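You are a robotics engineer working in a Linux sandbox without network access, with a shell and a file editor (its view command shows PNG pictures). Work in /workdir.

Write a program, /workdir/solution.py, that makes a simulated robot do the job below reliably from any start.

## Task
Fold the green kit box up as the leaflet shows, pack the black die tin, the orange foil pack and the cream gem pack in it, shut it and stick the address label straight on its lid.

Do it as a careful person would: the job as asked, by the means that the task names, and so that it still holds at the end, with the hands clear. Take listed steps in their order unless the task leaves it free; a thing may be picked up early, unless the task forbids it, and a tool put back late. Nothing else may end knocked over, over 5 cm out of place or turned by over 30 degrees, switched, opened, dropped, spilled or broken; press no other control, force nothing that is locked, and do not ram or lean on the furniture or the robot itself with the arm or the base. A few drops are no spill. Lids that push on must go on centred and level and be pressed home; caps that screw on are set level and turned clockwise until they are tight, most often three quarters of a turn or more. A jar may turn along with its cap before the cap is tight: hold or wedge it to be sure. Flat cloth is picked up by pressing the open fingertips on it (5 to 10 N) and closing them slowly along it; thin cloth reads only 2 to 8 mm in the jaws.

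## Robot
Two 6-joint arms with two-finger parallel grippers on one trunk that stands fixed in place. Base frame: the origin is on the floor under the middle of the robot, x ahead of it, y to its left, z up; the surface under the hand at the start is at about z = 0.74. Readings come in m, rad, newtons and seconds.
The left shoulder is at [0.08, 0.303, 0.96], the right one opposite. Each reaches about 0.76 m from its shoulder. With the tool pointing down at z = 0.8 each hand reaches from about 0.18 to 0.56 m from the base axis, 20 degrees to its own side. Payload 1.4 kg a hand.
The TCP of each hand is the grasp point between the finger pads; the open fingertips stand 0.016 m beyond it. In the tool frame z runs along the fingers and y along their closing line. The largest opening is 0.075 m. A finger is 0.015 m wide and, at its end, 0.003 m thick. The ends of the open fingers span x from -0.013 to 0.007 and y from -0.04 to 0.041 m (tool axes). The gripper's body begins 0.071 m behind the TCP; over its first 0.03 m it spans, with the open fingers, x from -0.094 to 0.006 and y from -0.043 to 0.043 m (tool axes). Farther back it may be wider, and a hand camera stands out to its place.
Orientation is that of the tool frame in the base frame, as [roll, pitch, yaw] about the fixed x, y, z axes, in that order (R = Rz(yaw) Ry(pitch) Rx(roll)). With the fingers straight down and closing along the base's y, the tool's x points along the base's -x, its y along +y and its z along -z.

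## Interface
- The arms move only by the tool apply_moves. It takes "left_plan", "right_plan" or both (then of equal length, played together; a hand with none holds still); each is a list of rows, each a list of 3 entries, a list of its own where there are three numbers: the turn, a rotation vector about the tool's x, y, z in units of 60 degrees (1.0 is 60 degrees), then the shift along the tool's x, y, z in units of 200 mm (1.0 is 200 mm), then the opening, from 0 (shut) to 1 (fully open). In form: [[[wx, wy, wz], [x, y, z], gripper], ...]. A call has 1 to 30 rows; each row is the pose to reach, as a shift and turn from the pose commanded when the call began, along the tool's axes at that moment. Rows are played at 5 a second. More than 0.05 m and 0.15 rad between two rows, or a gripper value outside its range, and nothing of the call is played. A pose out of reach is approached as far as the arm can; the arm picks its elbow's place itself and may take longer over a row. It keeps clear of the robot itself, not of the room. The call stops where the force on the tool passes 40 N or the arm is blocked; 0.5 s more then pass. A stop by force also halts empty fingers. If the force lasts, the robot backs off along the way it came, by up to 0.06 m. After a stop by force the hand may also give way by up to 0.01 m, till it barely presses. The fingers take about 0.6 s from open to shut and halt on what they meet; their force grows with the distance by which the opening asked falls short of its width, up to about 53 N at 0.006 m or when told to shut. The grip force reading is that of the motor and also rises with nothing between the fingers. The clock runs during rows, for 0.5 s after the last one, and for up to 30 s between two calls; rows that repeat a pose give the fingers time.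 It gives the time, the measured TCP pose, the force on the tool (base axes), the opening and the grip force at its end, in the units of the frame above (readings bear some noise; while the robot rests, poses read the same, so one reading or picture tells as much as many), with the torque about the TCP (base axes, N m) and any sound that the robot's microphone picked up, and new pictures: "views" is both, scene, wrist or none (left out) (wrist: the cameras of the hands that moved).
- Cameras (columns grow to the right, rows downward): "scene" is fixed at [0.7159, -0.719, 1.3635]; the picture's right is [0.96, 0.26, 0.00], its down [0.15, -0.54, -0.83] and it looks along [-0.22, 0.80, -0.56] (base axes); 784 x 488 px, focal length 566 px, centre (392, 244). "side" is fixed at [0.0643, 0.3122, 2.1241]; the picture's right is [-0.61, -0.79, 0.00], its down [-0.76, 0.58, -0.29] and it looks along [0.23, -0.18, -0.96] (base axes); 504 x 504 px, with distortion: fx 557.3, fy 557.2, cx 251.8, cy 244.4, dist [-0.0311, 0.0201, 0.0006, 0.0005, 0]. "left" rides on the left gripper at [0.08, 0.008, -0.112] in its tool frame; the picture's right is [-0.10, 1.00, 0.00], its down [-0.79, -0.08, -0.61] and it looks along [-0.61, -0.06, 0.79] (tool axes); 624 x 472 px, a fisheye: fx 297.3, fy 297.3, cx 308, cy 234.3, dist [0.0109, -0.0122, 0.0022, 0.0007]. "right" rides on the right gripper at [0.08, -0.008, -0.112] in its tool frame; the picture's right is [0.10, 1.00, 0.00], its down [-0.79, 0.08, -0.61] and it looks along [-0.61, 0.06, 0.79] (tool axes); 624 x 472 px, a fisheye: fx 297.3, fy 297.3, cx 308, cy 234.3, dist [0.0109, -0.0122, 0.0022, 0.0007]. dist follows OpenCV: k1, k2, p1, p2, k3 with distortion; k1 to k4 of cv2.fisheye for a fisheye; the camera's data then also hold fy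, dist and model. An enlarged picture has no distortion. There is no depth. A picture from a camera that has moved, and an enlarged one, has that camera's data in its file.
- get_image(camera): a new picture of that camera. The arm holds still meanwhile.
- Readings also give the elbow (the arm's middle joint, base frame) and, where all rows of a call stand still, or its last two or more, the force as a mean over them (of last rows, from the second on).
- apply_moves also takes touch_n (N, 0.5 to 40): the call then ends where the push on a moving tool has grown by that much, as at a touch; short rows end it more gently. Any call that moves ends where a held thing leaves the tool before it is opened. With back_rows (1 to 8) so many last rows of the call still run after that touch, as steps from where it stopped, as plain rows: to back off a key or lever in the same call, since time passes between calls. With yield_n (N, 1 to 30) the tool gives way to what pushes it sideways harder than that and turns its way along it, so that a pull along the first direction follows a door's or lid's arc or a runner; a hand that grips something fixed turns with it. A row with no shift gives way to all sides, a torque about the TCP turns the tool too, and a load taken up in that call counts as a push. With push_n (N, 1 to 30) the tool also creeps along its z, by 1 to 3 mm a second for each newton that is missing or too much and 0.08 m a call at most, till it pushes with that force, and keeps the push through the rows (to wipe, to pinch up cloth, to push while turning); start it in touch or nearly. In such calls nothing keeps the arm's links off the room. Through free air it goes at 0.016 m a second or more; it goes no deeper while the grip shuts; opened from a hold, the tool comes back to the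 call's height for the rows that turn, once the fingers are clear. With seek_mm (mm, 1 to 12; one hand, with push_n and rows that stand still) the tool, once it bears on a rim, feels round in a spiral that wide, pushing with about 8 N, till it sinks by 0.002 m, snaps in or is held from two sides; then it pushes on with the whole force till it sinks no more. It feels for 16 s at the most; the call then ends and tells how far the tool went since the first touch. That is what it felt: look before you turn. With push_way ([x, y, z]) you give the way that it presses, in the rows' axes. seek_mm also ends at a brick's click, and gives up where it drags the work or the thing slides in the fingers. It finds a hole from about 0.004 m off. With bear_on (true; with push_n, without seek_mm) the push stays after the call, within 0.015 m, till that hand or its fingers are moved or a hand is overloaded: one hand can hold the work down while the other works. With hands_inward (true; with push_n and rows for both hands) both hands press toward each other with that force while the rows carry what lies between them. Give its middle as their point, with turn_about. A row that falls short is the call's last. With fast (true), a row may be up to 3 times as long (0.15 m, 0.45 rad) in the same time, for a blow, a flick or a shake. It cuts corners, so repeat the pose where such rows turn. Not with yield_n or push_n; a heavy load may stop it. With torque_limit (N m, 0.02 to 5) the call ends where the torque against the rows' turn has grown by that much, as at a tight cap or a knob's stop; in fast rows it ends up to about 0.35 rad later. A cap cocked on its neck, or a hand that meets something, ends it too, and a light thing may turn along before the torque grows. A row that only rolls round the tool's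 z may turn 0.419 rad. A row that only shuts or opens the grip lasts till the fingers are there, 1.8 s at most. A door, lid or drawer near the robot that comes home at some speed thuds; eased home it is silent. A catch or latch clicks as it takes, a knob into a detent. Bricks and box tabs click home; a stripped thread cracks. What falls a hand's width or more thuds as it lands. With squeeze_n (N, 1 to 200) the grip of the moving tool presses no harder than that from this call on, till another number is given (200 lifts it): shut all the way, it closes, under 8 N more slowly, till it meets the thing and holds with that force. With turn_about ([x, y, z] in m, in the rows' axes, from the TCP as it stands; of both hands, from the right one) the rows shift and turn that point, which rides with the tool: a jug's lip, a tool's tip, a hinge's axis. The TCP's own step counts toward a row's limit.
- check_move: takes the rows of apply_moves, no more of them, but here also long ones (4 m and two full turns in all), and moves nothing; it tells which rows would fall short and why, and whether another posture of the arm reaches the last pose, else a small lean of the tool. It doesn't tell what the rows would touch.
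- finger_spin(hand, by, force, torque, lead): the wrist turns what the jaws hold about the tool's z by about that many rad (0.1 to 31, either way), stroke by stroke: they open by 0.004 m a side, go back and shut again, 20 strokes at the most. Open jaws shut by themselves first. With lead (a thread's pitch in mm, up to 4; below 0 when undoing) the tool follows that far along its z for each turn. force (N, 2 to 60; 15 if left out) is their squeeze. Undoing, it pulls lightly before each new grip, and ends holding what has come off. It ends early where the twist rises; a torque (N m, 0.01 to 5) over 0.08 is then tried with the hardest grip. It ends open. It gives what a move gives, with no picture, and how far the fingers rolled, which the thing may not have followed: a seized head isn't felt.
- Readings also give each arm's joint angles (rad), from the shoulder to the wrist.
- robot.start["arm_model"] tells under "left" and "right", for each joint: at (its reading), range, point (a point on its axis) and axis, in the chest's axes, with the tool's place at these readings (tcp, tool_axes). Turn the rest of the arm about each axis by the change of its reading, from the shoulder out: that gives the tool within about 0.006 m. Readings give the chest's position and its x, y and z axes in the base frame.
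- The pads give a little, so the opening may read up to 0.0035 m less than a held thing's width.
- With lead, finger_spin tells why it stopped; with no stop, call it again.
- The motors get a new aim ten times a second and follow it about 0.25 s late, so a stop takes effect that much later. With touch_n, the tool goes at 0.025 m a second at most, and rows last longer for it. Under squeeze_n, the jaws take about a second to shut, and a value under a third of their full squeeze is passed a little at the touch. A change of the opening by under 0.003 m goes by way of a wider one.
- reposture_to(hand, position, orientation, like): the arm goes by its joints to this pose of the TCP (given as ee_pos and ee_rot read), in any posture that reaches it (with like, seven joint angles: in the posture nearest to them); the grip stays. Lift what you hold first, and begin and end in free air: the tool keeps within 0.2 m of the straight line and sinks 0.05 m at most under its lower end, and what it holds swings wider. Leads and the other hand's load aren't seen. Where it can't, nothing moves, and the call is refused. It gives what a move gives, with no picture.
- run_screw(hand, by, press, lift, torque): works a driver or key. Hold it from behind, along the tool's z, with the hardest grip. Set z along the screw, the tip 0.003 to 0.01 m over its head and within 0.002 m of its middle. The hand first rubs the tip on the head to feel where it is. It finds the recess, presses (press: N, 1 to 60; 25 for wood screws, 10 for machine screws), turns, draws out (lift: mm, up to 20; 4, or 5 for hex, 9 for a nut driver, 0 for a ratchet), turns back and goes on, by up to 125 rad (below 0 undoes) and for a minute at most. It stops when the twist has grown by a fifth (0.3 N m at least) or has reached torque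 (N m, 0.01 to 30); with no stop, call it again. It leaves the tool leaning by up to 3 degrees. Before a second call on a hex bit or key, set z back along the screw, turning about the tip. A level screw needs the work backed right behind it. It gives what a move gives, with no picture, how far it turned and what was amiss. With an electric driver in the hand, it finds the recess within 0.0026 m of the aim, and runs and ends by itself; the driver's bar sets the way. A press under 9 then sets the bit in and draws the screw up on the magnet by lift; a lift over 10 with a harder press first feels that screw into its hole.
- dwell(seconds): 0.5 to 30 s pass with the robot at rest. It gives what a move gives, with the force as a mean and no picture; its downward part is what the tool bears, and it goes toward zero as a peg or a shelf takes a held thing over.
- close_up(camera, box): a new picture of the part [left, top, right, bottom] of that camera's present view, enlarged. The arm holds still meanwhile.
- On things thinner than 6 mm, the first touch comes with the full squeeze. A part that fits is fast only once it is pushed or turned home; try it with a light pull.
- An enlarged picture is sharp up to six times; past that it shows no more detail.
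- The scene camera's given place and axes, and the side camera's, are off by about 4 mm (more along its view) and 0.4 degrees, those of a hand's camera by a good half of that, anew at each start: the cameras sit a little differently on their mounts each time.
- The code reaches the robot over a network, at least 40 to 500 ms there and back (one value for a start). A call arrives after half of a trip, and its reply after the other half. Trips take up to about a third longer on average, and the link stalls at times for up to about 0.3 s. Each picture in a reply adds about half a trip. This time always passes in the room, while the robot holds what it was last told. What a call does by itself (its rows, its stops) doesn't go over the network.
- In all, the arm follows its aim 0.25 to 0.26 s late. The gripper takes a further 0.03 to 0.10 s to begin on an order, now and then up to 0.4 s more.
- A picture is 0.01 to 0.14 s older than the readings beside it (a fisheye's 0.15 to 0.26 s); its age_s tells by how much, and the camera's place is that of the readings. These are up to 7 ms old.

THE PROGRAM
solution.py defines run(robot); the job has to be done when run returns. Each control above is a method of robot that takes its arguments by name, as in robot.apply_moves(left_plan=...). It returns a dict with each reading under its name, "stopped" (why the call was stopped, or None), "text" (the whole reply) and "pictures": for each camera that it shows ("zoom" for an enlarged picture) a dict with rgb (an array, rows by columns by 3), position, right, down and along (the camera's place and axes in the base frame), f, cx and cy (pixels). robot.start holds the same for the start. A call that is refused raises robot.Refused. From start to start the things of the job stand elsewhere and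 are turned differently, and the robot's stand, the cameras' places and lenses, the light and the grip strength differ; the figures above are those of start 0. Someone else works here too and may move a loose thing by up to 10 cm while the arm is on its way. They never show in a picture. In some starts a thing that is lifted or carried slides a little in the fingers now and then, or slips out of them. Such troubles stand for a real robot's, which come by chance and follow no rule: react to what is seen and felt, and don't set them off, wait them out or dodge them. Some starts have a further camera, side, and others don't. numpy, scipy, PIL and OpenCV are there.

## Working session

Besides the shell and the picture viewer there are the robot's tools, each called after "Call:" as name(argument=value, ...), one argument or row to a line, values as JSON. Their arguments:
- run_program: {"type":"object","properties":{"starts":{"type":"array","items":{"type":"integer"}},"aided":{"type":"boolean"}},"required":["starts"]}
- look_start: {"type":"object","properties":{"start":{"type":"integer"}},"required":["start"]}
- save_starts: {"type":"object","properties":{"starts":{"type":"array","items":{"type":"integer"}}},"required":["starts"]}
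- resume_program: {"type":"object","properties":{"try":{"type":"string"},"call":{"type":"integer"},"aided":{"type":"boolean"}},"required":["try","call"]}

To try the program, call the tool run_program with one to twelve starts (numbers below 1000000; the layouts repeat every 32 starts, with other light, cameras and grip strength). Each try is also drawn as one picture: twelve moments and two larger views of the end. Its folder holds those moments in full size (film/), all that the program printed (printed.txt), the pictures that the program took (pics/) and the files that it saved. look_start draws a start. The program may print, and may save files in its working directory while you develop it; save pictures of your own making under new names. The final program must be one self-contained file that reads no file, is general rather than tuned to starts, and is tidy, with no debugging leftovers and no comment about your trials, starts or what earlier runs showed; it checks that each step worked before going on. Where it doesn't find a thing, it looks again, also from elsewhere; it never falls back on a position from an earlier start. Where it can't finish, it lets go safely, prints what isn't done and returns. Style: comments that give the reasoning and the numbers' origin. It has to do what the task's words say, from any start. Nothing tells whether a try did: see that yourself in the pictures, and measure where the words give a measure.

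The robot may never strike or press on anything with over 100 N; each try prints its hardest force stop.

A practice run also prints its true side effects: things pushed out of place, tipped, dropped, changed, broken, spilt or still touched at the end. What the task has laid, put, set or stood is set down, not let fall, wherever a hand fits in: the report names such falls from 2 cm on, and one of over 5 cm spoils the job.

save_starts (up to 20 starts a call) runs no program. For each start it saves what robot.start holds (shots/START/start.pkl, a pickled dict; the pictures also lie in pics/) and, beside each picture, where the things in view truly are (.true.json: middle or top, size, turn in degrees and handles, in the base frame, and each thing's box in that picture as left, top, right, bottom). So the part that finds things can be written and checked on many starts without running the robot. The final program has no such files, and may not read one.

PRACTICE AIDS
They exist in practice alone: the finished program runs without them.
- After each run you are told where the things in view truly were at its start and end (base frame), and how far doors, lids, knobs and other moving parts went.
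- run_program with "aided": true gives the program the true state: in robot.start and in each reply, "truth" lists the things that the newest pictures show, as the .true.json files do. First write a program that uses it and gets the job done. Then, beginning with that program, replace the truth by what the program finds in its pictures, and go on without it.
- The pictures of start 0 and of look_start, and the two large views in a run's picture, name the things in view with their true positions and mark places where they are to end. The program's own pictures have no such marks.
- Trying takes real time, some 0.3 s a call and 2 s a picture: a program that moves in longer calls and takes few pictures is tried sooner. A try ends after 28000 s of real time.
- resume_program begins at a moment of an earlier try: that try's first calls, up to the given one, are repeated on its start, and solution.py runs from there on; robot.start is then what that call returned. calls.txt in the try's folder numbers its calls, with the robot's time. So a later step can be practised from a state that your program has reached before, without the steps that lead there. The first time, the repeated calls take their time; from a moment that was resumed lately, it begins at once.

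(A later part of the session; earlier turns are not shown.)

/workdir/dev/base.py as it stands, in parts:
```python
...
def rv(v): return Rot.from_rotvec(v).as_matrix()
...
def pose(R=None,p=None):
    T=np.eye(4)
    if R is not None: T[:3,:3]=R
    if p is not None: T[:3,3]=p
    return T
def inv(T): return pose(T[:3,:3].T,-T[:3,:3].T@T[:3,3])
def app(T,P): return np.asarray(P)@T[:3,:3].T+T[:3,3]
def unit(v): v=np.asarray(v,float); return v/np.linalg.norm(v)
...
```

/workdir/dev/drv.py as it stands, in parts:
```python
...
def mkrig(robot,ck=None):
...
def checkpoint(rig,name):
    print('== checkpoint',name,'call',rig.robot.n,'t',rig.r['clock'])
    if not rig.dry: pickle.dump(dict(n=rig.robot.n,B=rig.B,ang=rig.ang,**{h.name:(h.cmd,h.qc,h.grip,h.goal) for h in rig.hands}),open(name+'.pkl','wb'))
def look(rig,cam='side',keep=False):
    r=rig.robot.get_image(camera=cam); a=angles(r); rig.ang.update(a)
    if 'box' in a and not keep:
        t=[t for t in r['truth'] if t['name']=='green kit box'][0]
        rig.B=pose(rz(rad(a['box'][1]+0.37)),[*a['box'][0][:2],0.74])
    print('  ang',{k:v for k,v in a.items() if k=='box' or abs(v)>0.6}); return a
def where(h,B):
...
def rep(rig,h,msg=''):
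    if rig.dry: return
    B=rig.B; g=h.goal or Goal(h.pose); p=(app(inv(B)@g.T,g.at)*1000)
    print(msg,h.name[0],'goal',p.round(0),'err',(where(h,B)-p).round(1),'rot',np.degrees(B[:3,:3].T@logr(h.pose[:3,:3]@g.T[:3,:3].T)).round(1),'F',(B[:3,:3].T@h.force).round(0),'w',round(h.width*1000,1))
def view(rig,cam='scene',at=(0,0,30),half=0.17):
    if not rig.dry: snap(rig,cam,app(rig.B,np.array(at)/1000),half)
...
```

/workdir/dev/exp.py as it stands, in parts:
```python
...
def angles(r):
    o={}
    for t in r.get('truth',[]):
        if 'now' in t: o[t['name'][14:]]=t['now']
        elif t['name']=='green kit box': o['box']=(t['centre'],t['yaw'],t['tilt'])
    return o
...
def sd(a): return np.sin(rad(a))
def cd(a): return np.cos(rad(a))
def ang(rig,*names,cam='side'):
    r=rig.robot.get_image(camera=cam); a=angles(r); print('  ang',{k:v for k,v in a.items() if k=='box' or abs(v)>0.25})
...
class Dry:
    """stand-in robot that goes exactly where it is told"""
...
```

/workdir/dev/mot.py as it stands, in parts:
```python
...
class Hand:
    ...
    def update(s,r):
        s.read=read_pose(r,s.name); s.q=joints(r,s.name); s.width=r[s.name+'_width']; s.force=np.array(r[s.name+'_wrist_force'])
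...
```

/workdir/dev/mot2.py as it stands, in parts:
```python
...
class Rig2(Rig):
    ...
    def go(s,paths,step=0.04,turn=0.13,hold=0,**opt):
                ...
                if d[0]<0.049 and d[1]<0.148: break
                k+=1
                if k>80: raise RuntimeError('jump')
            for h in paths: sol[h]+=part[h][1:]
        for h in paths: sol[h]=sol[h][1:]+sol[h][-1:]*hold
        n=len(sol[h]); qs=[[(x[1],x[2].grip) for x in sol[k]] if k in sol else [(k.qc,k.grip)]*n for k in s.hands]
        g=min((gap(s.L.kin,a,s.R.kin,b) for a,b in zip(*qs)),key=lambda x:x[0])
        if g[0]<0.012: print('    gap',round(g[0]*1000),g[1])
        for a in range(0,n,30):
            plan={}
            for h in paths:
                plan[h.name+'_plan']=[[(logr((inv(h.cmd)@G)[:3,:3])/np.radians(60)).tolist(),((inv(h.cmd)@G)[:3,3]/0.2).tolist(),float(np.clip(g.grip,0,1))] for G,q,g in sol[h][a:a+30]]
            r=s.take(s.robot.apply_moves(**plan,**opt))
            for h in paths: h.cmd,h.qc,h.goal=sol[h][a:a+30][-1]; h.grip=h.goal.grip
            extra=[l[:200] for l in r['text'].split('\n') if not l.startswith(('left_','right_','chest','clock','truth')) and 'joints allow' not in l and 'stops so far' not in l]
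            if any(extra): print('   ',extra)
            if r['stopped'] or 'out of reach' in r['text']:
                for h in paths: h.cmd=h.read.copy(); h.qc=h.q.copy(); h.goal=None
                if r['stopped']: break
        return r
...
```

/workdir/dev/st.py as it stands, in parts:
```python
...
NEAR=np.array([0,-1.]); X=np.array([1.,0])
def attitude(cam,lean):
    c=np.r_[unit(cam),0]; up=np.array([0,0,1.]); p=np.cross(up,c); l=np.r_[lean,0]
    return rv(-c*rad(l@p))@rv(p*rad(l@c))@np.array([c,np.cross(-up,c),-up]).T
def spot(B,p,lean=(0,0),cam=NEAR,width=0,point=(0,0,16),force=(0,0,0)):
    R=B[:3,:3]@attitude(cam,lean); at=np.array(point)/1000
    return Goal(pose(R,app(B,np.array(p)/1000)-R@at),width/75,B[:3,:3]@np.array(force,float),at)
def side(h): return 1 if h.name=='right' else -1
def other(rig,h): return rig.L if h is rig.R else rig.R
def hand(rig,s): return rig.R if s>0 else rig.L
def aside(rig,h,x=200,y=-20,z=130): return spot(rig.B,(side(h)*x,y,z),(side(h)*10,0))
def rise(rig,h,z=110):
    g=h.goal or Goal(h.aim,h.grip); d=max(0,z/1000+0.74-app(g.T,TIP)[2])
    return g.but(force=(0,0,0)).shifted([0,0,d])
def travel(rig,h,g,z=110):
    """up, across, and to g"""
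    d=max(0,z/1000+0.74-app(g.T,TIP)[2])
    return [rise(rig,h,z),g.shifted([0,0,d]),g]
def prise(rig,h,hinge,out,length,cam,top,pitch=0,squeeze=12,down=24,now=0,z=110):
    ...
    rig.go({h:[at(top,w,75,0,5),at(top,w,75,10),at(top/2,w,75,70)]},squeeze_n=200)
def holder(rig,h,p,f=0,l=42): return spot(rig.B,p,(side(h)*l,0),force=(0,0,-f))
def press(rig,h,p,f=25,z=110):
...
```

```bash
cd /workdir
cat > dev/box.py <<'E'
from base import *
# name: parent, point on the crease, direction away from it, outline of the right half or of the right-hand panel (mm)
def both(half): return half+[(-x,y) for x,y in half[::-1]]
PANELS={'floor':(None,(0,0),(0,1),both([(98.4,-61.5),(98.4,61.5)])),
 'front wall':('floor',(0,-61.5),(0,-1),both([(0.1,-120.4),(7.4,-123.5),(10.5,-130.9),(95,-130.9),(95,-61.5)])),
 'back wall':('floor',(0,61.5),(0,1),both([(95,61.5),(95,128.5),(88,130.5)])),
 'lid':('back wall',(0,130.5),(0,1),both([(86.8,130.5),(86.8,250.2)])),
 'tuck flap':('lid',(0,250.2),(0,1),both([(82.1,250.2),(82.2,292.1),(78.6,302.5),(71.4,308.8),(62.7,312)]))}
for s,n in ((1,'right '),(-1,'left ')):
    for name,parent,p,outline in (
      ('front ear','front wall',(95,-95),[(95,-128.9),(127.9,-126.6),(152.6,-112.9),(152.5,-69),(149,-65),(95,-65)]),
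      ('back ear','back wall',(95,95),[(95,65),(149,65),(152.4,69),(152.3,112.1),(127.3,125.7),(95,128.5)]),
      ('outer wall','floor',(98.4,0),[(98.4,-61.5),(105,-63.2),(167.4,-62.8),(167.4,62.6),(105,62.8),(98.4,61.5)]),
      ('wall top',n+'outer wall',(167.4,0),[(167.4,-59),(174.1,-58.6),(174.1,58.4),(167.4,58.8)]),
      ('inner wall',n+'wall top',(174.1,0),[(174.1,-58.6),(241.2,-55.7),(241.2,-42),(245,-41),(245,-23),(241.2,-22),(241.2,22),(245,23),(245,41),(241.2,42),(241.2,55.7),(174.1,58.4)]),
      ('lid wing','lid',(86.8,190),[(86.8,130.5),(99.7,135.8),(110.9,141.4),(123.5,152),(135.9,167),(146.8,183.7),(146.8,221.8),(86.8,243)])):
        PANELS[n+name]=(parent,(s*p[0],p[1]),(s,0),[(s*x,y) for x,y in outline])
def unfold(ang):
    """pose of each panel: carries its points in the flat blank to where they stand (mm, box axes)"""
    T={}
    for n,(parent,p,out,_) in PANELS.items():
        if parent is None: T[n]=np.eye(4); continue
        R=rv(np.array([out[1],-out[0],0])*np.radians(ang.get(n,0))); p=np.r_[p,1.5]
        T[n]=T[parent]@pose(R,p-R@p)
    return T
E
cat > dev/clear.py <<'E'
from box import *
from scipy.ndimage import distance_transform_edt
GR={}
for n,(_,_,_,o) in PANELS.items():
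    m=np.ones((640,700),np.uint8); cv2.fillPoly(m,[np.round(np.array(o)+[350,230]).astype(np.int32)],0); GR[n]=distance_transform_edt(m)
def cloud(w,right):
    P={'tip':[],'finger':[],'body':[],'cam':[]}
    for z in np.arange(16,-70,-4.):
        xg=np.interp(-z,[-16,10,27,40,52],[-6.5,-28,-45,-60,-94]); t=np.interp(-z,[-16,12,55],[2.5,6.5,24])
        for x in np.linspace(xg,6,int((6-xg)/4)+2):
            for y in (w/2,w/2+t/2,w/2+t): P['tip' if z>-14 else 'finger']+=[(x,y,z),(x,-y,z)]
    def block(k,x,y,z):
        g=np.stack(np.meshgrid(*[np.linspace(a,b,int(abs(b-a)/5)+2) for a,b in (x,y,z)]),-1).reshape(-1,3)
        P[k]+=list(g[((g==g.min(0))|(g==g.max(0))).any(1)])
    block('body',(-94,6),(-45,45),(-101,-71)); block('body',(-80,-10),(-35,35),(-200,-101)); block('cam',(78,107),(-25,25),(-142,-108)); block('cam',(0,80),(-8,8),(-135,-120))
    return {k:np.array(v) for k,v in P.items()}
CL={}
def clearance(T,w,ang):
    """T: tool pose in box axes (m)"""
    w=int(round(w/2)*2)
    if w not in CL: CL[w]=cloud(w,0)
    T=T.copy(); T[:3,3]*=1000; F=unfold(ang); out={}
    for k,P in CL[w].items():
        Pb=app(T,P)
        if k!='tip': out[k,'table']=Pb[:,2].min()
        for n,M in F.items():
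            q=app(inv(M),Pb); near=np.abs(q[:,2]-1.5)<15
            if near.any():
                q=q[near]; d=GR[n][np.clip(q[:,1]+230.5,0,639).astype(int),np.clip(q[:,0]+350.5,0,699).astype(int)]
                out[k,n]=(np.hypot(d,np.maximum(0,np.abs(q[:,2]-1.5)-1.5))).min()
    return out
E
python - <<'E'
import re
s=open('/workdir/dev/mot2.py').read()
s=s.replace("        for a in range(0,n,30):\n","        if getattr(s,'watch',None): s.watch(sol)\n        for a in range(0,n,30):\n")
open('/workdir/dev/mot2.py','w').write(s)
s=open('/workdir/dev/drv.py').read()
s=s.replace("    if ck:\n","""    rig.busy=()
    if dry:
        from clear import clearance
        def watch(sol):
            for h,rows in sol.items():
                m={}
                for G,q,g in rows:
                    for k,v in clearance(inv(rig.B)@g.T,g.grip*75,rig.ang).items(): m[k]=min(m.get(k,99),v)
                bad={f'{k[0]}/{k[1]}':round(v) for k,v in m.items() if v<5 and not any(b in k[1] for b in rig.busy) and not (k[0]=='tip' and k[1]=='floor')}
                if bad: print('  call',rig.robot.n+1,sys._getframe(2).f_code.co_name,sys._getframe(2).f_lineno,h.name,bad)
        rig.watch=watch
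    if ck:
""",1)
s=s.replace("    print('  ang',{k:v","    if not rig.dry: print('  ang',{k:v")
s=s.replace("if k=='box' or abs(v)>0.6}); return a","if k=='box' or abs(v-old.get(k,0))>1.2})\n    return a").replace("a=angles(r); rig.ang.update(a)","a=angles(r); old=dict(rig.ang); rig.ang.update(a)")
open('/workdir/dev/drv.py','w').write(s)
E
python - <<'E'
s=open('/workdir/dev/st.py').read()
s=s[:s.index('def holder(')]+'''def holder(rig,h,p,f=0,l=22): return spot(rig.B,p,(side(h)*l,0),force=(0,0,-f))
def press(rig,h,p,f=25,z=110,l=22):
    rig.go({h:travel(rig,h,holder(rig,h,(*p,16),0,l),z)})
    rig.go({h:[holder(rig,h,(*p,4),0,l),holder(rig,h,(*p,3),f/2,l),holder(rig,h,(*p,2),f,l)]},step=0.006); rep(rig,h,'press')
def elastic(a): return np.minimum(a,10+0.42*(a-10))
CREASE=0.025   # N mm per degree of spring and mm of crease
def name(s,n): return ('right ' if s>0 else 'left ')+n
def expect(rig,n,a):
    if rig.dry: rig.ang[n]=a
def fold(rig,h,hinge,out,length,span,cam,to,leans,z=110,r1=None,peek=False,preload=0,z0=1):
    B=rig.B; out=np.array(out,float); hinge=np.r_[hinge,1.5]; r1=r1 or length-15
    def at(a,r,dz=0,push=1,fr=0):
        e=np.r_[out*cd(a),sd(a)]; t=np.r_[-out*sd(a),cd(a)]
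        l=[np.interp(a,[x[0] for x in leans],[x[1][k] for x in leans]) for k in (0,1)]
        return spot(B,hinge+e*r-t*np.interp(a,[0,40,90],[0,4,8])+[0,0,dz],l,cam,force=t*push*CREASE*span*elastic(a)/r-e*fr)
    rig.go({h:travel(rig,h,at(0,length+8,15),z)})
    rig.go({h:[at(0,length+6,z0),at(0,length-8,z0,fr=preload)]},step=0.006); rep(rig,h,'under')
    arc=np.linspace(0,to,int(to/13)+1)[1:]; path=[at(a,np.interp(a,[10,55],[length-9,r1]),fr=np.interp(a,[25,50],[preload,0])) for a in arc]
    if peek:
        for part in np.array_split(np.arange(len(arc)),4): rig.go({h:[path[i] for i in part]}); rep(rig,h,round(arc[part[-1]])); look(rig,h.name,True)
    else: rig.go({h:path}); rep(rig,h,'folded')
    rig.go({h:[at(a,r1,push=0) for a in np.linspace(to-15,65,4)]+[at(65,r1,55,0)]})
def prise_all(rig):
    for s in (1,-1):
        h=hand(rig,s); rig.busy=('inner wall','wall top','outer wall')
        prise(rig,h,(s*174,0),(s,0),67.2,NEAR,42); expect(rig,name(s,'inner wall'),15); rig.busy=('back',)
        prise(rig,h,(s*95,90),(s,0),57.4,NEAR,36,pitch=25,z=60); expect(rig,name(s,'back ear'),12); rig.busy=()
        rig.go({h:[rise(rig,h),aside(rig,h)]})
    look(rig)
def back_ears(rig):
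    for s in (1,-1):
        h=hand(rig,s); o=other(rig,h); rig.busy=(name(s,'back ear'),)
        press(rig,o,(-s*45,30))
        fold(rig,h,(s*95,90),(s,0),57.4,63,NEAR,158,[(0,(s*42,0)),(60,(s*35,0)),(120,(s*25,0))])
        expect(rig,name(s,'back ear'),85); rig.busy=()
        rig.go({h:[rise(rig,h),aside(rig,h)],o:[rise(rig,o),aside(rig,o)]}); look(rig)
def front_wall(rig):
    h=rig.L; o=rig.R; rig.busy=('front',)
    for k in range(2):
        prise(rig,h,(-40,-61.5),NEAR,69.4,-X,36 if k else 24,pitch=10,squeeze=14,down=26,z=60 if k else 110); look(rig)
    press(rig,o,(55,30))
    fold(rig,h,(-40,-61.5),NEAR,69.4,190,-X,166,[(0,(-15,-5)),(60,(-20,-15)),(120,(-25,-15))],peek=True,preload=4,z0=2)
    expect(rig,'front wall',90); rig.busy=()
    rig.go({h:[rise(rig,h)],o:[rise(rig,o),aside(rig,o)]}); look(rig)
'''
open('/workdir/dev/st.py','w').write(s)
E
cat > solution.py <<'E'
import sys
sys.path.insert(0,'/workdir/dev')
from st import *
def run(robot):
    rig=mkrig(robot)
    rig.go({h:[aside(rig,h)] for h in rig.hands})
    prise_all(rig); checkpoint(rig,'prised')
    front_wall(rig); checkpoint(rig,'front')
    back_ears(rig); checkpoint(rig,'ears'); view(rig)
if __name__=='__main__': run(Dry())
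E
time python solution.py 2>&1
```

```text
== checkpoint prised call 24 t 0.0
== checkpoint front call 51 t 0.0
  call 61 press 34 right {'finger/right back ear': 4}
== checkpoint ears call 67 t 0.0
real	0m3.102s
user	0m2.917s
sys	0m0.184s
```

Call:
run_program(
  starts=[5],
  aided=true,
)

```text
start 5: the program ran to its end; ended at 157 s after 68 calls; force stops 1, the hardest at 42 N; side effects: none; picture: runs/029_start5/film.png
truly, at the start (base frame, m): green kit box middle [0.387, 0.028, 0.741], turned -84.0 degrees; black die tin middle [0.506, 0.355, 0.757], turned -84.0 degrees; green kit box inside top [0.391, 0.028, 0.743], turned -84.0 degrees; orange foil pack middle [0.411, 0.351, 0.758], turned -87.0 degrees; cream gem pack middle [0.321, 0.347, 0.757], turned -91.0 degrees; address label middle [0.447, -0.397, 0.815], turned -86.0 degrees; label feeder middle [0.485, -0.394, 0.777], turned -86.0 degrees; green kit box left inner wall middle [0.365, 0.235, 0.741], turned to 0.0 degrees (shut 90.0, open 0.0); green kit box left wall top middle [0.369, 0.198, 0.741], turned to 0.0 degrees (shut 90.0, open 0.0); green kit box left outer wall middle [0.373, 0.16, 0.741], turned to 0.0 degrees (shut 90.0, open 0.0); green kit box left front ear middle [0.28, 0.14, 0.741], turned to -0.0 degrees (shut 90.0, open 0.0); kit goods board middle [0.411, 0.351, 0.744], turned -87.0 degrees; green kit box left back ear middle [0.469, 0.16, 0.741], turned to 0.0 degrees (shut 90.0, open 0.0); green kit box right inner wall middle [0.409, -0.179, 0.741], turned to 0.0 degrees (shut 90.0, open 0.0); green kit box front wall middle [0.292, 0.018, 0.741], turned to 0.0 degrees (shut 90.0, open 0.0); green kit box right wall top middle [0.405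, -0.142, 0.741], turned to 0.0 degrees (shut 90.0, open 0.0)
truly, at the end (base frame, m): green kit box middle [0.389, 0.03, 0.741], turned -86.0 degrees; black die tin middle [0.506, 0.356, 0.757], turned -84.0 degrees; green kit box inside top [0.393, 0.03, 0.743], turned -86.0 degrees; orange foil pack middle [0.411, 0.351, 0.758], turned -87.0 degrees; cream gem pack middle [0.321, 0.347, 0.757], turned -91.0 degrees; address label middle [0.447, -0.397, 0.815], turned -86.0 degrees; green kit box left inner wall middle [0.374, 0.237, 0.742], turned to 0.2 degrees (shut 90.0, open 0.0); green kit box right inner wall middle [0.404, -0.177, 0.75], turned to 14.1 degrees (shut 90.0, open 0.0); green kit box left wall top middle [0.377, 0.2, 0.742], turned to -0.4 degrees (shut 90.0, open 0.0); green kit box left front ear middle [0.308, 0.146, 0.773], turned to -10.1 degrees (shut 90.0, open 0.0); green kit box right front ear middle [0.326, -0.097, 0.773], turned to -10.1 degrees (shut 90.0, open 0.0); green kit box right wall top middle [0.402, -0.141, 0.742], turned to -0.5 degrees (shut 90.0, open 0.0); green kit box left outer wall middle [0.38, 0.162, 0.742], turned to 0.1 degrees (shut 90.0, open 0.0); green kit box right outer wall middle [0.399, -0.103, 0.742], turned to 0.3 degrees (shut 90.0, open 0.0); green kit box left back ear middle [0.476, 0.138, 0.768], turned to 76.7 degrees (shut 90.0, open 0.0); kit goods board middle [0.411, 0.351, 0.744], turned -87.0 degrees
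truly, parts that move: green kit box left inner wall turns from 90 (shut) to 0 (open) degrees: 0 at the start, 0 to 0.5 on the way, 0.2 at the end; green kit box left wall top turns from 90 (shut) to 0 (open) degrees: 0 at the start, -0.5 to 0 on the way, -0.4 at the end; green kit box left outer wall turns from 90 (shut) to 0 (open) degrees: 0 at the start, 0 to 0.4 on the way, 0.1 at the end; green kit box left front ear turns from 90 (shut) to 0 (open) degrees: -0 at the start, -27.5 to 0.1 on the way, -10.1 at the end; green kit box left back ear turns from 90 (shut) to 0 (open) degrees: 0 at the start, 0 to 148.6 on the way, 76.7 at the end; green kit box right inner wall turns from 90 (shut) to 0 (open) degrees: 0 at the start, 0 to 39 on the way, 14.1 at the end; green kit box front wall turns from 90 (shut) to 0 (open) degrees: 0 at the start, 0 to 146.3 on the way, 78.8 at the end; green kit box right wall top turns from 90 (shut) to 0 (open) degrees: 0 at the start, -0.7 to 2.4 on the way, -0.5 at the end
```

```bash
cd /workdir; d=$(ls -d runs/*|tail -1); tail -n +9 $d/log.txt
```

```text
  ang {'box': ([0.388, 0.028, 0.742], -84.0, 0), 'right inner wall': 14.1, 'left back ear': 12.2, 'right back ear': 10.7}
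== checkpoint prised call 24 t 63.7
squeezed l goal [-40. -97.   1.] err [-1.9 -2.9 -1.3] rot [-0.7  0.4  0.2] F [-0. -2. 23.] w 69.0
rolled l goal [-40. -62.   3.] err [-1.8 -1.  -2.1] rot [-0.1  0.2  0.1] F [ 1. -3. 19.] w 66.0
  ang {'box': ([0.387, 0.028, 0.742], -84.0, 0), 'front wall': 5.4}
squeezed l goal [-40. -97.   1.] err [-2.  -4.9 -1.8] rot [-0.9  0.5 -0.1] F [ 2. -2. 24.] w 67.4
rolled l goal [-40. -64.   3.] err [-0.9  0.6 -2.5] rot [ 0.2  0.2 -0.5] F [ 3.  2. 20.] w 65.3
  ang {'box': ([0.385, 0.028, 0.742], -83.0, 0), 'front wall': 15.1}
press r goal [55. 30.  2.] err [ 4.8 -1.4 -2.8] rot [ 0.1 -0.9  0.2] F [ 1.  1. 22.] w 0.0
under l goal [ -40. -123.    3.] err [-2.6 -6.2 -0.2] rot [-1.5  0.6  0.8] F [-3. -8.  3.] w 0.0
42 l goal [ -40. -106.   36.] err [-3.8 -6.5 -1.9] rot [-1.6  0.6  0.3] F [ 3. -1. -2.] w 0.0
  ang {'box': ([0.387, 0.029, 0.741], -85.0, 0), 'front wall': 40.2}
83 l goal [-40. -76.  55.] err [-3.9 -9.1 -2.2] rot [-2.2  0.8  0.4] F [-1. -7.  4.] w 0.0
  ang {'box': ([0.388, 0.029, 0.741], -85.0, 0), 'front wall': 68.1}
124 l goal [-40. -37.  51.] err [-3.5 -1.2 -0.6] rot [-0.4  0.5  0.4] F [-3. -5.  2.] w 0.0
  ang {'box': ([0.388, 0.029, 0.741], -85.0, 0), 'front wall': 114.7}
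    ['stopped in row 3 (left hand): the force on the tool passed its limit at 42 N (the readings are from after the stop); the commanded pose is now the measured one']
166 l goal [-43. -22.  30.] err [0. 0. 0.] rot [0. 0. 0.] F [-1. -1.  8.] w 0.0
  ang {'box': ([0.389, 0.03, 0.741], -86.0, 0), 'front wall': 145.3, 'left front ear': -25.7, 'right front ear': -25.7}
  ang {'box': ([0.389, 0.03, 0.741], -86.0, 0), 'front wall': 78.9, 'left front ear': -10.2, 'right front ear': -10.2}
== checkpoint front call 51 t 116.2
press l goal [-45.  30.   2.] err [-6.5 -0.4 -1.8] rot [0.1 1.5 0.1] F [-0. -1. 25.] w 0.0
under r goal [144.  90.   2.] err [-13.4  -2.7  11.8] rot [-1.7  5.7 -0.7] F [1. 1. 0.] w 0.0
folded r goal [59. 90. 25.] err [-13.6  -1.   19.7] rot [-1.7  6.1 -0.6] F [ 3. -9. -1.] w 0.0
  ang {'box': ([0.389, 0.03, 0.741], -86.0, 0)}
press r goal [45. 30.  2.] err [ 2.8 -1.5  0.9] rot [-0.6 -0.1 -0.5] F [0. 5. 5.] w 0.0
under l goal [-144.   90.    2.] err [-5.7  1.5  2.6] rot [ 0.9  1.  -0.2] F [-1.  0.  1.] w 0.0
folded l goal [-59.  90.  25.] err [-3.  -0.2 -0. ] rot [ 0.9  0.8 -0.3] F [-2. -5.  2.] w 0.0
  ang {'box': ([0.389, 0.03, 0.741], -86.0, 0), 'left back ear': 76.7}
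== checkpoint ears call 67 t 155.0
  snap {'box': ([0.389, 0.03, 0.741], -86.0, 0), 'left inner wall': 0.2, 'right inner wall': 14.1, 'left wall top': -0.4, 'left front ear': -10.1, 'right front ear': -10.1, 'right wall top': -0.5, 'left outer wall': 0.1, 'right outer wall': 0.3, 'left back ear': 76.7}
```

```bash
cd /workdir; d=$(ls -d runs/*|tail -1); head -8 $d/log.txt
grep -n "" $d/calls.txt | sed -n '40,50p' | cut -c1-150
```

```text
squeezed r goal [208.   0.   1.] err [ 0.7 -0.3 -2.7] rot [ 0.  -0.2 -0. ] F [-1. -0. 20.] w 68.1
rolled r goal [173.   0.   3.] err [-2.1 -0.1 -4.5] rot [ 0.1  1.  -0.6] F [ 4. -2. 18.] w 63.5
squeezed r goal [124.  90.   1.] err [ 2.4 -6.2 -3.9] rot [-0.9 -0.4 -0.1] F [ 2. -4. 22.] w 57.5
rolled r goal [95. 90.  3.] err [ 1.1 -5.5 -4.8] rot [-1.3  0.1 -0.4] F [ 2. -3. 21.] w 53.6
squeezed l goal [-208.   -0.    1.] err [-10.2  -4.8   2.3] rot [-0.9  3.2  0.1] F [ 1.  1. 31.] w 59.1
rolled l goal [-182.   -0.    3.] err [ 0.1  0.3 -2.2] rot [ 0.4 -0.4  0.5] F [-3. -1. 18.] w 58.0
squeezed l goal [-124.   90.    1.] err [-1.7 -4.9 -2.7] rot [-1.1  0.4 -0.1] F [-2. -2. 23.] w 55.4
rolled l goal [-97.  90.   3.] err [ 1.3 -2.7 -2.8] rot [-0.7 -0.5  0.2] F [-1. -2. 21.] w 53.8
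40:40 102.0 s apply_moves
41:41 103.6 s apply_moves
42:42 104.0 s get_image
43:43 105.9 s apply_moves
44:44 106.3 s get_image
45:45 108.1 s apply_moves
46:46 108.5 s get_image
47:47 110.8 s apply_moves
48:48 111.3 s get_image
49:49 113.7 s apply_moves
50:50 116.2 s apply_moves
```

View /workdir/runs/029_start5/pics/068_zoom.png

```text
The path /workdir/runs/029_start5/pics/068_zoom.png does not exist. Please provide a valid path.
```

```bash
cd /workdir; python - <<'E'
s=open('/workdir/dev/mot2.py').read()
s=s.replace("                for h in paths: h.cmd=h.read.copy(); h.qc=h.q.copy(); h.goal=None","                for h in (s.hands if r['stopped'] else paths): h.cmd=h.read.copy(); h.qc=h.q.copy(); h.goal=None")
open('/workdir/dev/mot2.py','w').write(s)
s=open('/workdir/dev/st.py').read()
s=s.replace("peek=False,preload=0,z0=1):","peek=False,preload=0,z0=1,holds=()):")
s=s.replace("    rig.go({h:[at(a,r1,push=0) for a in np.linspace(to-15,65,4)]+","""    for t in holds:
        look(rig,h.name,True); rig.robot.dwell(seconds=t); rig.go({h:[at(a,r1,push=0) for a in np.linspace(to-15,65,4)]}); print('held',t); look(rig,h.name,True)
        rig.go({h:[at(a,r1) for a in np.linspace(80,to,5)]}); rep(rig,h,'folded')
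    rig.go({h:[at(a,r1,push=0) for a in np.linspace(to-15,65,4)]+""")
s=s.replace("-X,166,[(0,(-15,-5)),(60,(-20,-15)),(120,(-25,-15))],peek=True,preload=4,z0=2)","-X,142,[(0,(-15,-5)),(60,(-20,-15)),(120,(-25,-15))],preload=4,z0=2,holds=(0.5,0.5,10,30,30))")
open('/workdir/dev/st.py','w').write(s)
E
cat > solution.py <<'E'
import sys
sys.path.insert(0,'/workdir/dev')
from st import *
def run(robot):
    rig=mkrig(robot,'/workdir/runs/029_start5/prised.pkl')
    front_wall(rig); checkpoint(rig,'front'); rig.robot.dwell(seconds=20); rig.ang={}; look(rig); view(rig)
if __name__=='__main__': run(Dry())
E
python solution.py
```

```text
held 0.5
held 0.5
held 10
held 30
held 30
== checkpoint front call 69 t 0.0
```

Call:
resume_program(
  try="029_start5",
  call=24,
  aided=true,
)

```text
start 5: the program ran to its end; ended at 238 s after 48 calls; force stops 0; side effects: none; picture: runs/030_start5/film.png
truly, at the start (base frame, m): green kit box middle [0.387, 0.028, 0.741], turned -84.0 degrees; black die tin middle [0.506, 0.355, 0.757], turned -84.0 degrees; green kit box inside top [0.391, 0.028, 0.743], turned -84.0 degrees; orange foil pack middle [0.411, 0.351, 0.758], turned -87.0 degrees; cream gem pack middle [0.321, 0.347, 0.757], turned -91.0 degrees; address label middle [0.447, -0.397, 0.815], turned -86.0 degrees; label feeder middle [0.485, -0.394, 0.777], turned -86.0 degrees; green kit box left inner wall middle [0.365, 0.235, 0.741], turned to 0.0 degrees (shut 90.0, open 0.0); green kit box left wall top middle [0.369, 0.198, 0.741], turned to 0.0 degrees (shut 90.0, open 0.0); green kit box left outer wall middle [0.373, 0.16, 0.741], turned to 0.0 degrees (shut 90.0, open 0.0); green kit box left front ear middle [0.28, 0.14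, 0.741], turned to -0.0 degrees (shut 90.0, open 0.0); kit goods board middle [0.411, 0.351, 0.744], turned -87.0 degrees; green kit box left back ear middle [0.469, 0.16, 0.741], turned to 0.0 degrees (shut 90.0, open 0.0); green kit box right inner wall middle [0.409, -0.179, 0.741], turned to 0.0 degrees (shut 90.0, open 0.0); green kit box front wall middle [0.292, 0.018, 0.741], turned to 0.0 degrees (shut 90.0, open 0.0); green kit box right wall top middle [0.405, -0.142, 0.741], turned to 0.0 degrees (shut 90.0, open 0.0)
truly, at the end (base frame, m): green kit box middle [0.39, 0.03, 0.742], turned -86.0 degrees; black die tin middle [0.506, 0.356, 0.757], turned -84.0 degrees; green kit box inside top [0.394, 0.03, 0.743], turned -86.0 degrees; orange foil pack middle [0.411, 0.351, 0.758], turned -87.0 degrees; cream gem pack middle [0.321, 0.347, 0.757], turned -91.0 degrees; address label middle [0.447, -0.397, 0.815], turned -86.0 degrees; green kit box front wall middle [0.323, 0.025, 0.775], turned to 80.5 degrees (shut 90.0, open 0.0); green kit box left front ear middle [0.315, 0.148, 0.774], turned to -1.3 degrees (shut 90.0, open 0.0); green kit box right inner wall middle [0.403, -0.177, 0.749], turned to 14.1 degrees (shut 90.0, open 0.0); green kit box right front ear middle [0.33, -0.097, 0.774], turned to -1.3 degrees (shut 90.0, open 0.0); green kit box right wall top middle [0.401, -0.141, 0.742], turned to -0.6 degrees (shut 90.0, open 0.0); green kit box right outer wall middle [0.399, -0.103, 0.742], turned to 0.1 degrees (shut 90.0, open 0.0); green kit box left outer wall middle [0.381, 0.162, 0.742], turned to 0.1 degrees (shut 90.0, open 0.0); green kit box right back ear middle [0.492, -0.086, 0.747], turned to 11.0 degrees (shut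 90.0, open 0.0); green kit box left wall top middle [0.379, 0.2, 0.742], turned to -0.4 degrees (shut 90.0, open 0.0); green kit box left inner wall middle [0.376, 0.237, 0.742], turned to 0.3 degrees (shut 90.0, open 0.0)
truly, parts that move: green kit box left inner wall turns from 90 (shut) to 0 (open) degrees: 0 at the start, 0 to 0.5 on the way, 0.3 at the end; green kit box left wall top turns from 90 (shut) to 0 (open) degrees: 0 at the start, -0.5 to 0 on the way, -0.4 at the end; green kit box left outer wall turns from 90 (shut) to 0 (open) degrees: 0 at the start, 0 to 0.4 on the way, 0.1 at the end; green kit box left front ear turns from 90 (shut) to 0 (open) degrees: -0 at the start, -2.2 to -0 on the way, -1.3 at the end; green kit box left back ear turns from 90 (shut) to 0 (open) degrees: 0 at the start, 0 to 35.4 on the way, 12.2 at the end; green kit box right inner wall turns from 90 (shut) to 0 (open) degrees: 0 at the start, 0 to 39 on the way, 14.1 at the end; green kit box front wall turns from 90 (shut) to 0 (open) degrees: 0 at the start, 0 to 135.5 on the way, 80.5 at the end; green kit box right wall top turns from 90 (shut) to 0 (open) degrees: 0 at the start, -0.7 to 2.4 on the way, -0.6 at the end
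```

```bash
cd /workdir; d=$(ls -d runs/*|tail -1); tail -n +8 $d/log.txt | sed "s/'box': ([^)]*), //"
```

```text
under l goal [ -40. -123.    3.] err [-3.9 -6.8 -0.6] rot [-1.7  0.4  1.1] F [-3. -7.  2.] w 0.0
folded l goal [-40. -24.  41.] err [-5.7 -6.6 -2.1] rot [-1.2  1.1  0.7] F [-2. -6.  3.] w 0.0
  ang {'front wall': 129.2}
held 0.5
  ang {'front wall': 70.9}
folded l goal [-40. -24.  41.] err [-5.5 -0.3 -0.7] rot [-0.4  0.9  0.6] F [-3. -5.  4.] w 0.0
  ang {'front wall': 134.1}
held 0.5
  ang {'front wall': 76.7}
folded l goal [-40. -24.  41.] err [-3.8 -0.8 -2.3] rot [0.1 0.6 0.8] F [-3. -5.  4.] w 0.0
  ang {'front wall': 134.8}
held 10
  ang {'front wall': 80.2}
folded l goal [-40. -24.  41.] err [-4.7 -0.5 -2.4] rot [-0.2  1.   0.8] F [-3. -6.  3.] w 0.0
  ang {'front wall': 135.1}
held 30
  ang {'front wall': 80.3}
folded l goal [-40. -24.  41.] err [-3.8  0.7 -1.5] rot [0.1 0.9 0.8] F [-3. -5.  5.] w 0.0
  ang {'front wall': 135.2}
held 30
  ang {'front wall': 80.5}
folded l goal [-40. -24.  41.] err [-2.9  1.6 -1.2] rot [0.5 0.6 0.6] F [-2. -5.  5.] w 0.0
  ang {'box': ([0.39, 0.03, 0.742], -86.0, 0)}
== checkpoint front call 69 t 214.5
  ang {'front wall': 80.5, 'left front ear': -1.3, 'right inner wall': 14.1, 'right front ear': -1.3, 'right back ear': 11.0}
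  snap {'front wall': 80.5, 'left front ear': -1.3, 'right inner wall': 14.1, 'right front ear': -1.3, 'right wall top': -0.6, 'right outer wall': 0.1, 'left outer wall': 0.1, 'right back ear': 11.0, 'left wall top': -0.4, 'left inner wall': 0.3}
```

```bash
cd /workdir
python - <<'E'
s=open('/workdir/dev/st.py').read()
a=s.index("    for t in holds:"); b=s.index("    rig.go({h:[at(a,r1,push=0) for a in np.linspace(to-15,65,4)]+")
s=s[:a]+"    if wait: rig.robot.dwell(seconds=wait); rep(rig,h,'waited'); look(rig,h.name,True)\n"+s[b:]
s=s.replace("holds=()):","wait=0,extra=0):").replace(",holds=(0.5,0.5,10,30,30))",",wait=6,extra=5)").replace("-X,142,","-X,146,")
s=s.replace("    if peek:\n","    if extra: path.append(at(to,r1,push=1+extra*r1/(CREASE*span*elastic(to))))\n    if peek:\n")
s=s.replace("pitch=10,squeeze=14,down=26,z=60 if k else 110); look(rig)","pitch=10,squeeze=14,down=26,z=60 if k else 110)")
s=s.replace("    press(rig,o,(55,30))","    look(rig); press(rig,o,(55,30))").replace("NEAR,158,","NEAR,164,")
s+='''
from box import unfold
def yaw_of(B): return np.arctan2(B[1,0],B[0,0])
def wrap(a): return (a+np.pi)%(2*np.pi)-np.pi
def drag(rig,turn,shift,f=8):
    W=pose(rz(-np.pi/2),rig.B[:3,3]); sh=W[:3,:3].T@np.r_[shift,0]*1000
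    def at(h,t,z,down=0,pull=0):
        p=lambda t: rz(turn*(t-0.5))@[side(h)*115,0,0]+sh*t
        u=unit(p(t+0.01)-p(t))
        return spot(W,p(t)+[0,0,z],(side(h)*20,-10),force=u*pull-[0,0,down])
    rig.go({h:travel(rig,h,at(h,0,14),40) for h in rig.hands})
    rig.go({h:[at(h,0,3),at(h,0,2,f)] for h in rig.hands},step=0.006)
    rig.go({h:[at(h,t,2,f,0.6*f) for t in np.linspace(0,1,7)]+[at(h,1,3,f/3),at(h,1,25)] for h in rig.hands},step=0.015)
def place(rig,x,y):
    for k in range(12):
        e=wrap(-np.pi/2-yaw_of(rig.B)); d=np.array([x,y])-rig.B[:2,3]
        if abs(e)<rad(3) and np.abs(d).max()<0.008 or rig.dry and k: break
        drag(rig,np.clip(2*e,-1.1,1.1),1.9*d*min(1,0.05/np.linalg.norm(d))); look(rig)
    if rig.dry: rig.B=pose(rz(-np.pi/2),[x,y,0.74])
def front_ear(rig,s):
    h=hand(rig,s); o=other(rig,h); B=rig.B; rig.busy=(name(s,'front ear'),); cam=s*X
    press(rig,o,(-s*55,30),l=18)
    a0=rig.ang['front wall']; F=unfold({'front wall':a0})['front wall']; sg=np.sign(attitude(cam,(0,0))[1,1])
    def at(x,y,w=75,v=44):
        """inner finger's pad at x along the wall and y behind it, v up the wall"""
        return spot(B,app(F,(s*x,-61.5-v,1.5+y)),(s*5,-(90-a0)*0.5),cam,w,(0,sg*w/2,16))
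    rig.go({h:travel(rig,h,at(140,-20))})
    rig.go({h:[at(138,-2),at(133,16),at(124,30),at(112,40),at(96,44),at(80,44),at(66,44)]},step=0.02); rep(rig,h,'ear in'); look(rig,h.name,True)
    rig.busy=('front',)
    rig.go({h:[at(60,44,60),at(55,42,45),at(52,30,33),at(50,20,23)]},step=0.02,hold=3); rep(rig,h,'ear squeezed'); look(rig,h.name,True)
    rig.go({h:[at(52,45,50),at(66,56,65),at(66,56,65,110)]})
    expect(rig,name(s,'front ear'),85); rig.busy=()
    rig.go({h:[rise(rig,h),aside(rig,h)],o:[rise(rig,o)]}); look(rig)
'''
open('/workdir/dev/st.py','w').write(s)
E
cat > solution.py <<'E'
import sys
sys.path.insert(0,'/workdir/dev')
from st import *
def run(robot):
    rig=mkrig(robot)
    rig.go({h:[aside(rig,h)] for h in rig.hands}); rig.busy=('',)
    place(rig,0.38,0.0); rig.busy=()
    rig.go({h:[rise(rig,h),aside(rig,h)] for h in rig.hands}); checkpoint(rig,'placed')
    prise_all(rig); checkpoint(rig,'prised')
    front_wall(rig); checkpoint(rig,'front')
    if rig.dry: rig.ang['front wall']=82
    front_ear(rig,-1); front_ear(rig,1); checkpoint(rig,'fears')
    back_ears(rig); checkpoint(rig,'ears'); view(rig)
if __name__=='__main__': run(Dry())
E
python solution.py
```

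```text
== checkpoint placed call 6 t 0.0
== checkpoint prised call 29 t 0.0
== checkpoint front call 50 t 0.0
    gap -5 [1, 1]
== checkpoint fears call 70 t 0.0
  call 80 press 34 right {'finger/right back ear': 4}
== checkpoint ears call 86 t 0.0
```

Call:
run_program(
  starts=[5],
  aided=true,
)

```text
start 5: the program ran to its end; ended at 220 s after 91 calls; force stops 0; side effects: none; picture: runs/031_start5/film.png
truly, at the start (base frame, m): green kit box middle [0.387, 0.028, 0.741], turned -84.0 degrees; black die tin middle [0.506, 0.355, 0.757], turned -84.0 degrees; green kit box inside top [0.391, 0.028, 0.743], turned -84.0 degrees; orange foil pack middle [0.411, 0.351, 0.758], turned -87.0 degrees; cream gem pack middle [0.321, 0.347, 0.757], turned -91.0 degrees; address label middle [0.447, -0.397, 0.815], turned -86.0 degrees; label feeder middle [0.485, -0.394, 0.777], turned -86.0 degrees; green kit box left inner wall middle [0.365, 0.235, 0.741], turned to 0.0 degrees (shut 90.0, open 0.0); green kit box left wall top middle [0.369, 0.198, 0.741], turned to 0.0 degrees (shut 90.0, open 0.0); green kit box left outer wall middle [0.373, 0.16, 0.741], turned to 0.0 degrees (shut 90.0, open 0.0); green kit box left front ear middle [0.28, 0.14, 0.741], turned to -0.0 degrees (shut 90.0, open 0.0); kit goods board middle [0.411, 0.351, 0.744], turned -87.0 degrees; green kit box left back ear middle [0.469, 0.16, 0.741], turned to 0.0 degrees (shut 90.0, open 0.0); green kit box right inner wall middle [0.409, -0.179, 0.741], turned to 0.0 degrees (shut 90.0, open 0.0); green kit box front wall middle [0.292, 0.018, 0.741], turned to 0.0 degrees (shut 90.0, open 0.0); green kit box right wall top middle [0.405, -0.142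, 0.741], turned to 0.0 degrees (shut 90.0, open 0.0)
truly, at the end (base frame, m): green kit box middle [0.387, 0.002, 0.741], turned -92.0 degrees; black die tin middle [0.506, 0.355, 0.757], turned -84.0 degrees; green kit box inside top [0.391, 0.002, 0.743], turned -92.0 degrees; orange foil pack middle [0.411, 0.351, 0.758], turned -87.0 degrees; cream gem pack middle [0.321, 0.347, 0.757], turned -91.0 degrees; address label middle [0.447, -0.397, 0.815], turned -86.0 degrees; green kit box left inner wall middle [0.393, 0.209, 0.751], turned to 14.9 degrees (shut 90.0, open 0.0); green kit box right inner wall middle [0.381, -0.204, 0.751], turned to 15.4 degrees (shut 90.0, open 0.0); green kit box left front ear middle [0.324, 0.127, 0.774], turned to 0.3 degrees (shut 90.0, open 0.0); green kit box right front ear middle [0.317, -0.118, 0.774], turned to 0.7 degrees (shut 90.0, open 0.0); green kit box left wall top middle [0.392, 0.173, 0.742], turned to 0.9 degrees (shut 90.0, open 0.0); green kit box right wall top middle [0.382, -0.168, 0.742], turned to 0.9 degrees (shut 90.0, open 0.0); green kit box left outer wall middle [0.391, 0.135, 0.742], turned to 0.0 degrees (shut 90.0, open 0.0); green kit box right outer wall middle [0.383, -0.13, 0.742], turned to 0.0 degrees (shut 90.0, open 0.0); green kit box right back ear middle [0.479, -0.101, 0.769], turned to 78.7 degrees (shut 90.0, open 0.0); green kit box left back ear middle [0.485, 0.099, 0.769], turned to 80.5 degrees (shut 90.0, open 0.0)
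truly, parts that move: green kit box left inner wall turns from 90 (shut) to 0 (open) degrees: 0 at the start, 0 to 40.2 on the way, 14.9 at the end; green kit box left wall top turns from 90 (shut) to 0 (open) degrees: 0 at the start, -1.3 to 1.1 on the way, 0.9 at the end; green kit box left outer wall turns from 90 (shut) to 0 (open) degrees: 0 at the start, -0.1 to 0.4 on the way, 0 at the end; green kit box left front ear turns from 90 (shut) to 0 (open) degrees: -0 at the start, -6.7 to 0.9 on the way, 0.3 at the end; green kit box left back ear turns from 90 (shut) to 0 (open) degrees: 0 at the start, 0 to 156 on the way, 80.5 at the end; green kit box right inner wall turns from 90 (shut) to 0 (open) degrees: 0 at the start, 0 to 40.6 on the way, 15.4 at the end; green kit box front wall turns from 90 (shut) to 0 (open) degrees: 0 at the start, 0 to 138.2 on the way, 81.2 at the end; green kit box right wall top turns from 90 (shut) to 0 (open) degrees: 0 at the start, -0.7 to 1.4 on the way, 0.9 at the end
```

```bash
cd /workdir; d=$(ls -d runs/*|tail -1); grep -v '^squeezed\|^press\|^rolled' $d/log.txt; ls $d/pics | tail -2
```

```text
  ang {'box': ([0.378, -0.013, 0.741], -92.0, 0)}
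  ang {'box': ([0.38, 0.0, 0.742], -91.0, 0)}
== checkpoint placed call 10 t 19.0
  ang {'box': ([0.38, 0.002, 0.742], -91.0, 0), 'right inner wall': 15.5, 'left inner wall': 14.9, 'left wall top': -1.2, 'left back ear': 10.7, 'right back ear': 10.6}
== checkpoint prised call 33 t 84.4
  ang {'box': ([0.379, 0.002, 0.742], -91.0, 0), 'front wall': 14.8}
under l goal [ -40. -123.    3.] err [-2.  -7.2 -1.4] rot [-2.1  0.4  0.9] F [ -3. -10.   6.] w 0.0
folded l goal [-40. -21.  39.] err [-5.1 -5.1 -4.1] rot [-1.8  0.8  0.5] F [-1. -7.  8.] w 0.0
waited l goal [-40. -21.  39.] err [-5.1 -5.1 -4.1] rot [-1.8  0.8  0.5] F [-1. -7.  8.] w 0.0
  ang {'box': ([0.383, 0.004, 0.741], -93.0, 0), 'front wall': 138.2, 'left front ear': -6.7, 'right front ear': -6.7}
  ang {'box': ([0.382, 0.004, 0.742], -93.0, 0), 'front wall': 81.2, 'left front ear': -0.7, 'right front ear': -0.7}
== checkpoint front call 54 t 141.2
ear in l goal [-66. -62.  49.] err [-9.4 -8.9  0.4] rot [-1.9  2.1  0.5] F [-4. -6.  1.] w 74.7
  ang {'box': ([0.383, 0.004, 0.741], -93.0, 0), 'left front ear': 0.9, 'front wall': 123.9, 'left wall top': 1.1}
ear squeezed l goal [-50. -60.  47.] err [-3.9 -4.4 -0.3] rot [-1.   1.  -0.1] F [-0. -0.  2.] w 22.5
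  ang {'box': ([0.383, 0.004, 0.741], -93.0, 0), 'front wall': 106.6}
  ang {'box': ([0.384, 0.004, 0.741], -94.0, 0), 'front wall': 81.2}
    gap -6 [1, 1]
ear in r goal [ 66. -62.  49.] err [ 6.6 -5.2  2.6] rot [-1.2 -1.2 -0.2] F [ 5. -3.  2.] w 74.7
  ang {'box': ([0.384, 0.004, 0.741], -94.0, 0), 'right front ear': 0.9, 'front wall': 124.8, 'right wall top': 1.3}
ear squeezed r goal [ 50. -60.  47.] err [ 4.4 -3.1  0.2] rot [-0.9 -1.  -0.1] F [-1.  0.  0.] w 23.5
  ang {'box': ([0.384, 0.004, 0.741], -94.0, 0), 'front wall': 108.5}
  ang {'box': ([0.387, 0.002, 0.742], -92.0, 0), 'front wall': 81.2}
== checkpoint fears call 74 t 181.9
under r goal [144.  90.   2.] err [ 1.3 -0.4  0.3] rot [-0.  -0.3  0.2] F [ 0.  4. -0.] w 0.0
folded r goal [56. 90. 21.] err [ 0.4 -0.1 -0. ] rot [0.1 0.2 0.2] F [ 1. -5.  2.] w 0.0
  ang {'box': ([0.387, 0.003, 0.741], -92.0, 0), 'right back ear': 78.7}
under l goal [-144.   90.    2.] err [-3.4 -0.3  0.7] rot [ 0.2  0.3 -0.2] F [-1. -6.  1.] w 0.0
folded l goal [-56.  90.  21.] err [0.1 1.1 0.1] rot [ 0.2  0.  -0.3] F [-2. -6.  2.] w 0.0
  ang {'box': ([0.387, 0.002, 0.741], -92.0, 0), 'left back ear': 80.5}
== checkpoint ears call 90 t 218.1
  snap {'box': ([0.387, 0.002, 0.741], -92.0, 0), 'left inner wall': 14.9, 'right inner wall': 15.4, 'left front ear': 0.3, 'right front ear': 0.7, 'left wall top': 0.9, 'right wall top': 0.9, 'left outer wall': 0.0, 'right outer wall': 0.0, 'right back ear': 78.7, 'left back ear': 80.5}
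118_zoom.json
118_zoom.png
```

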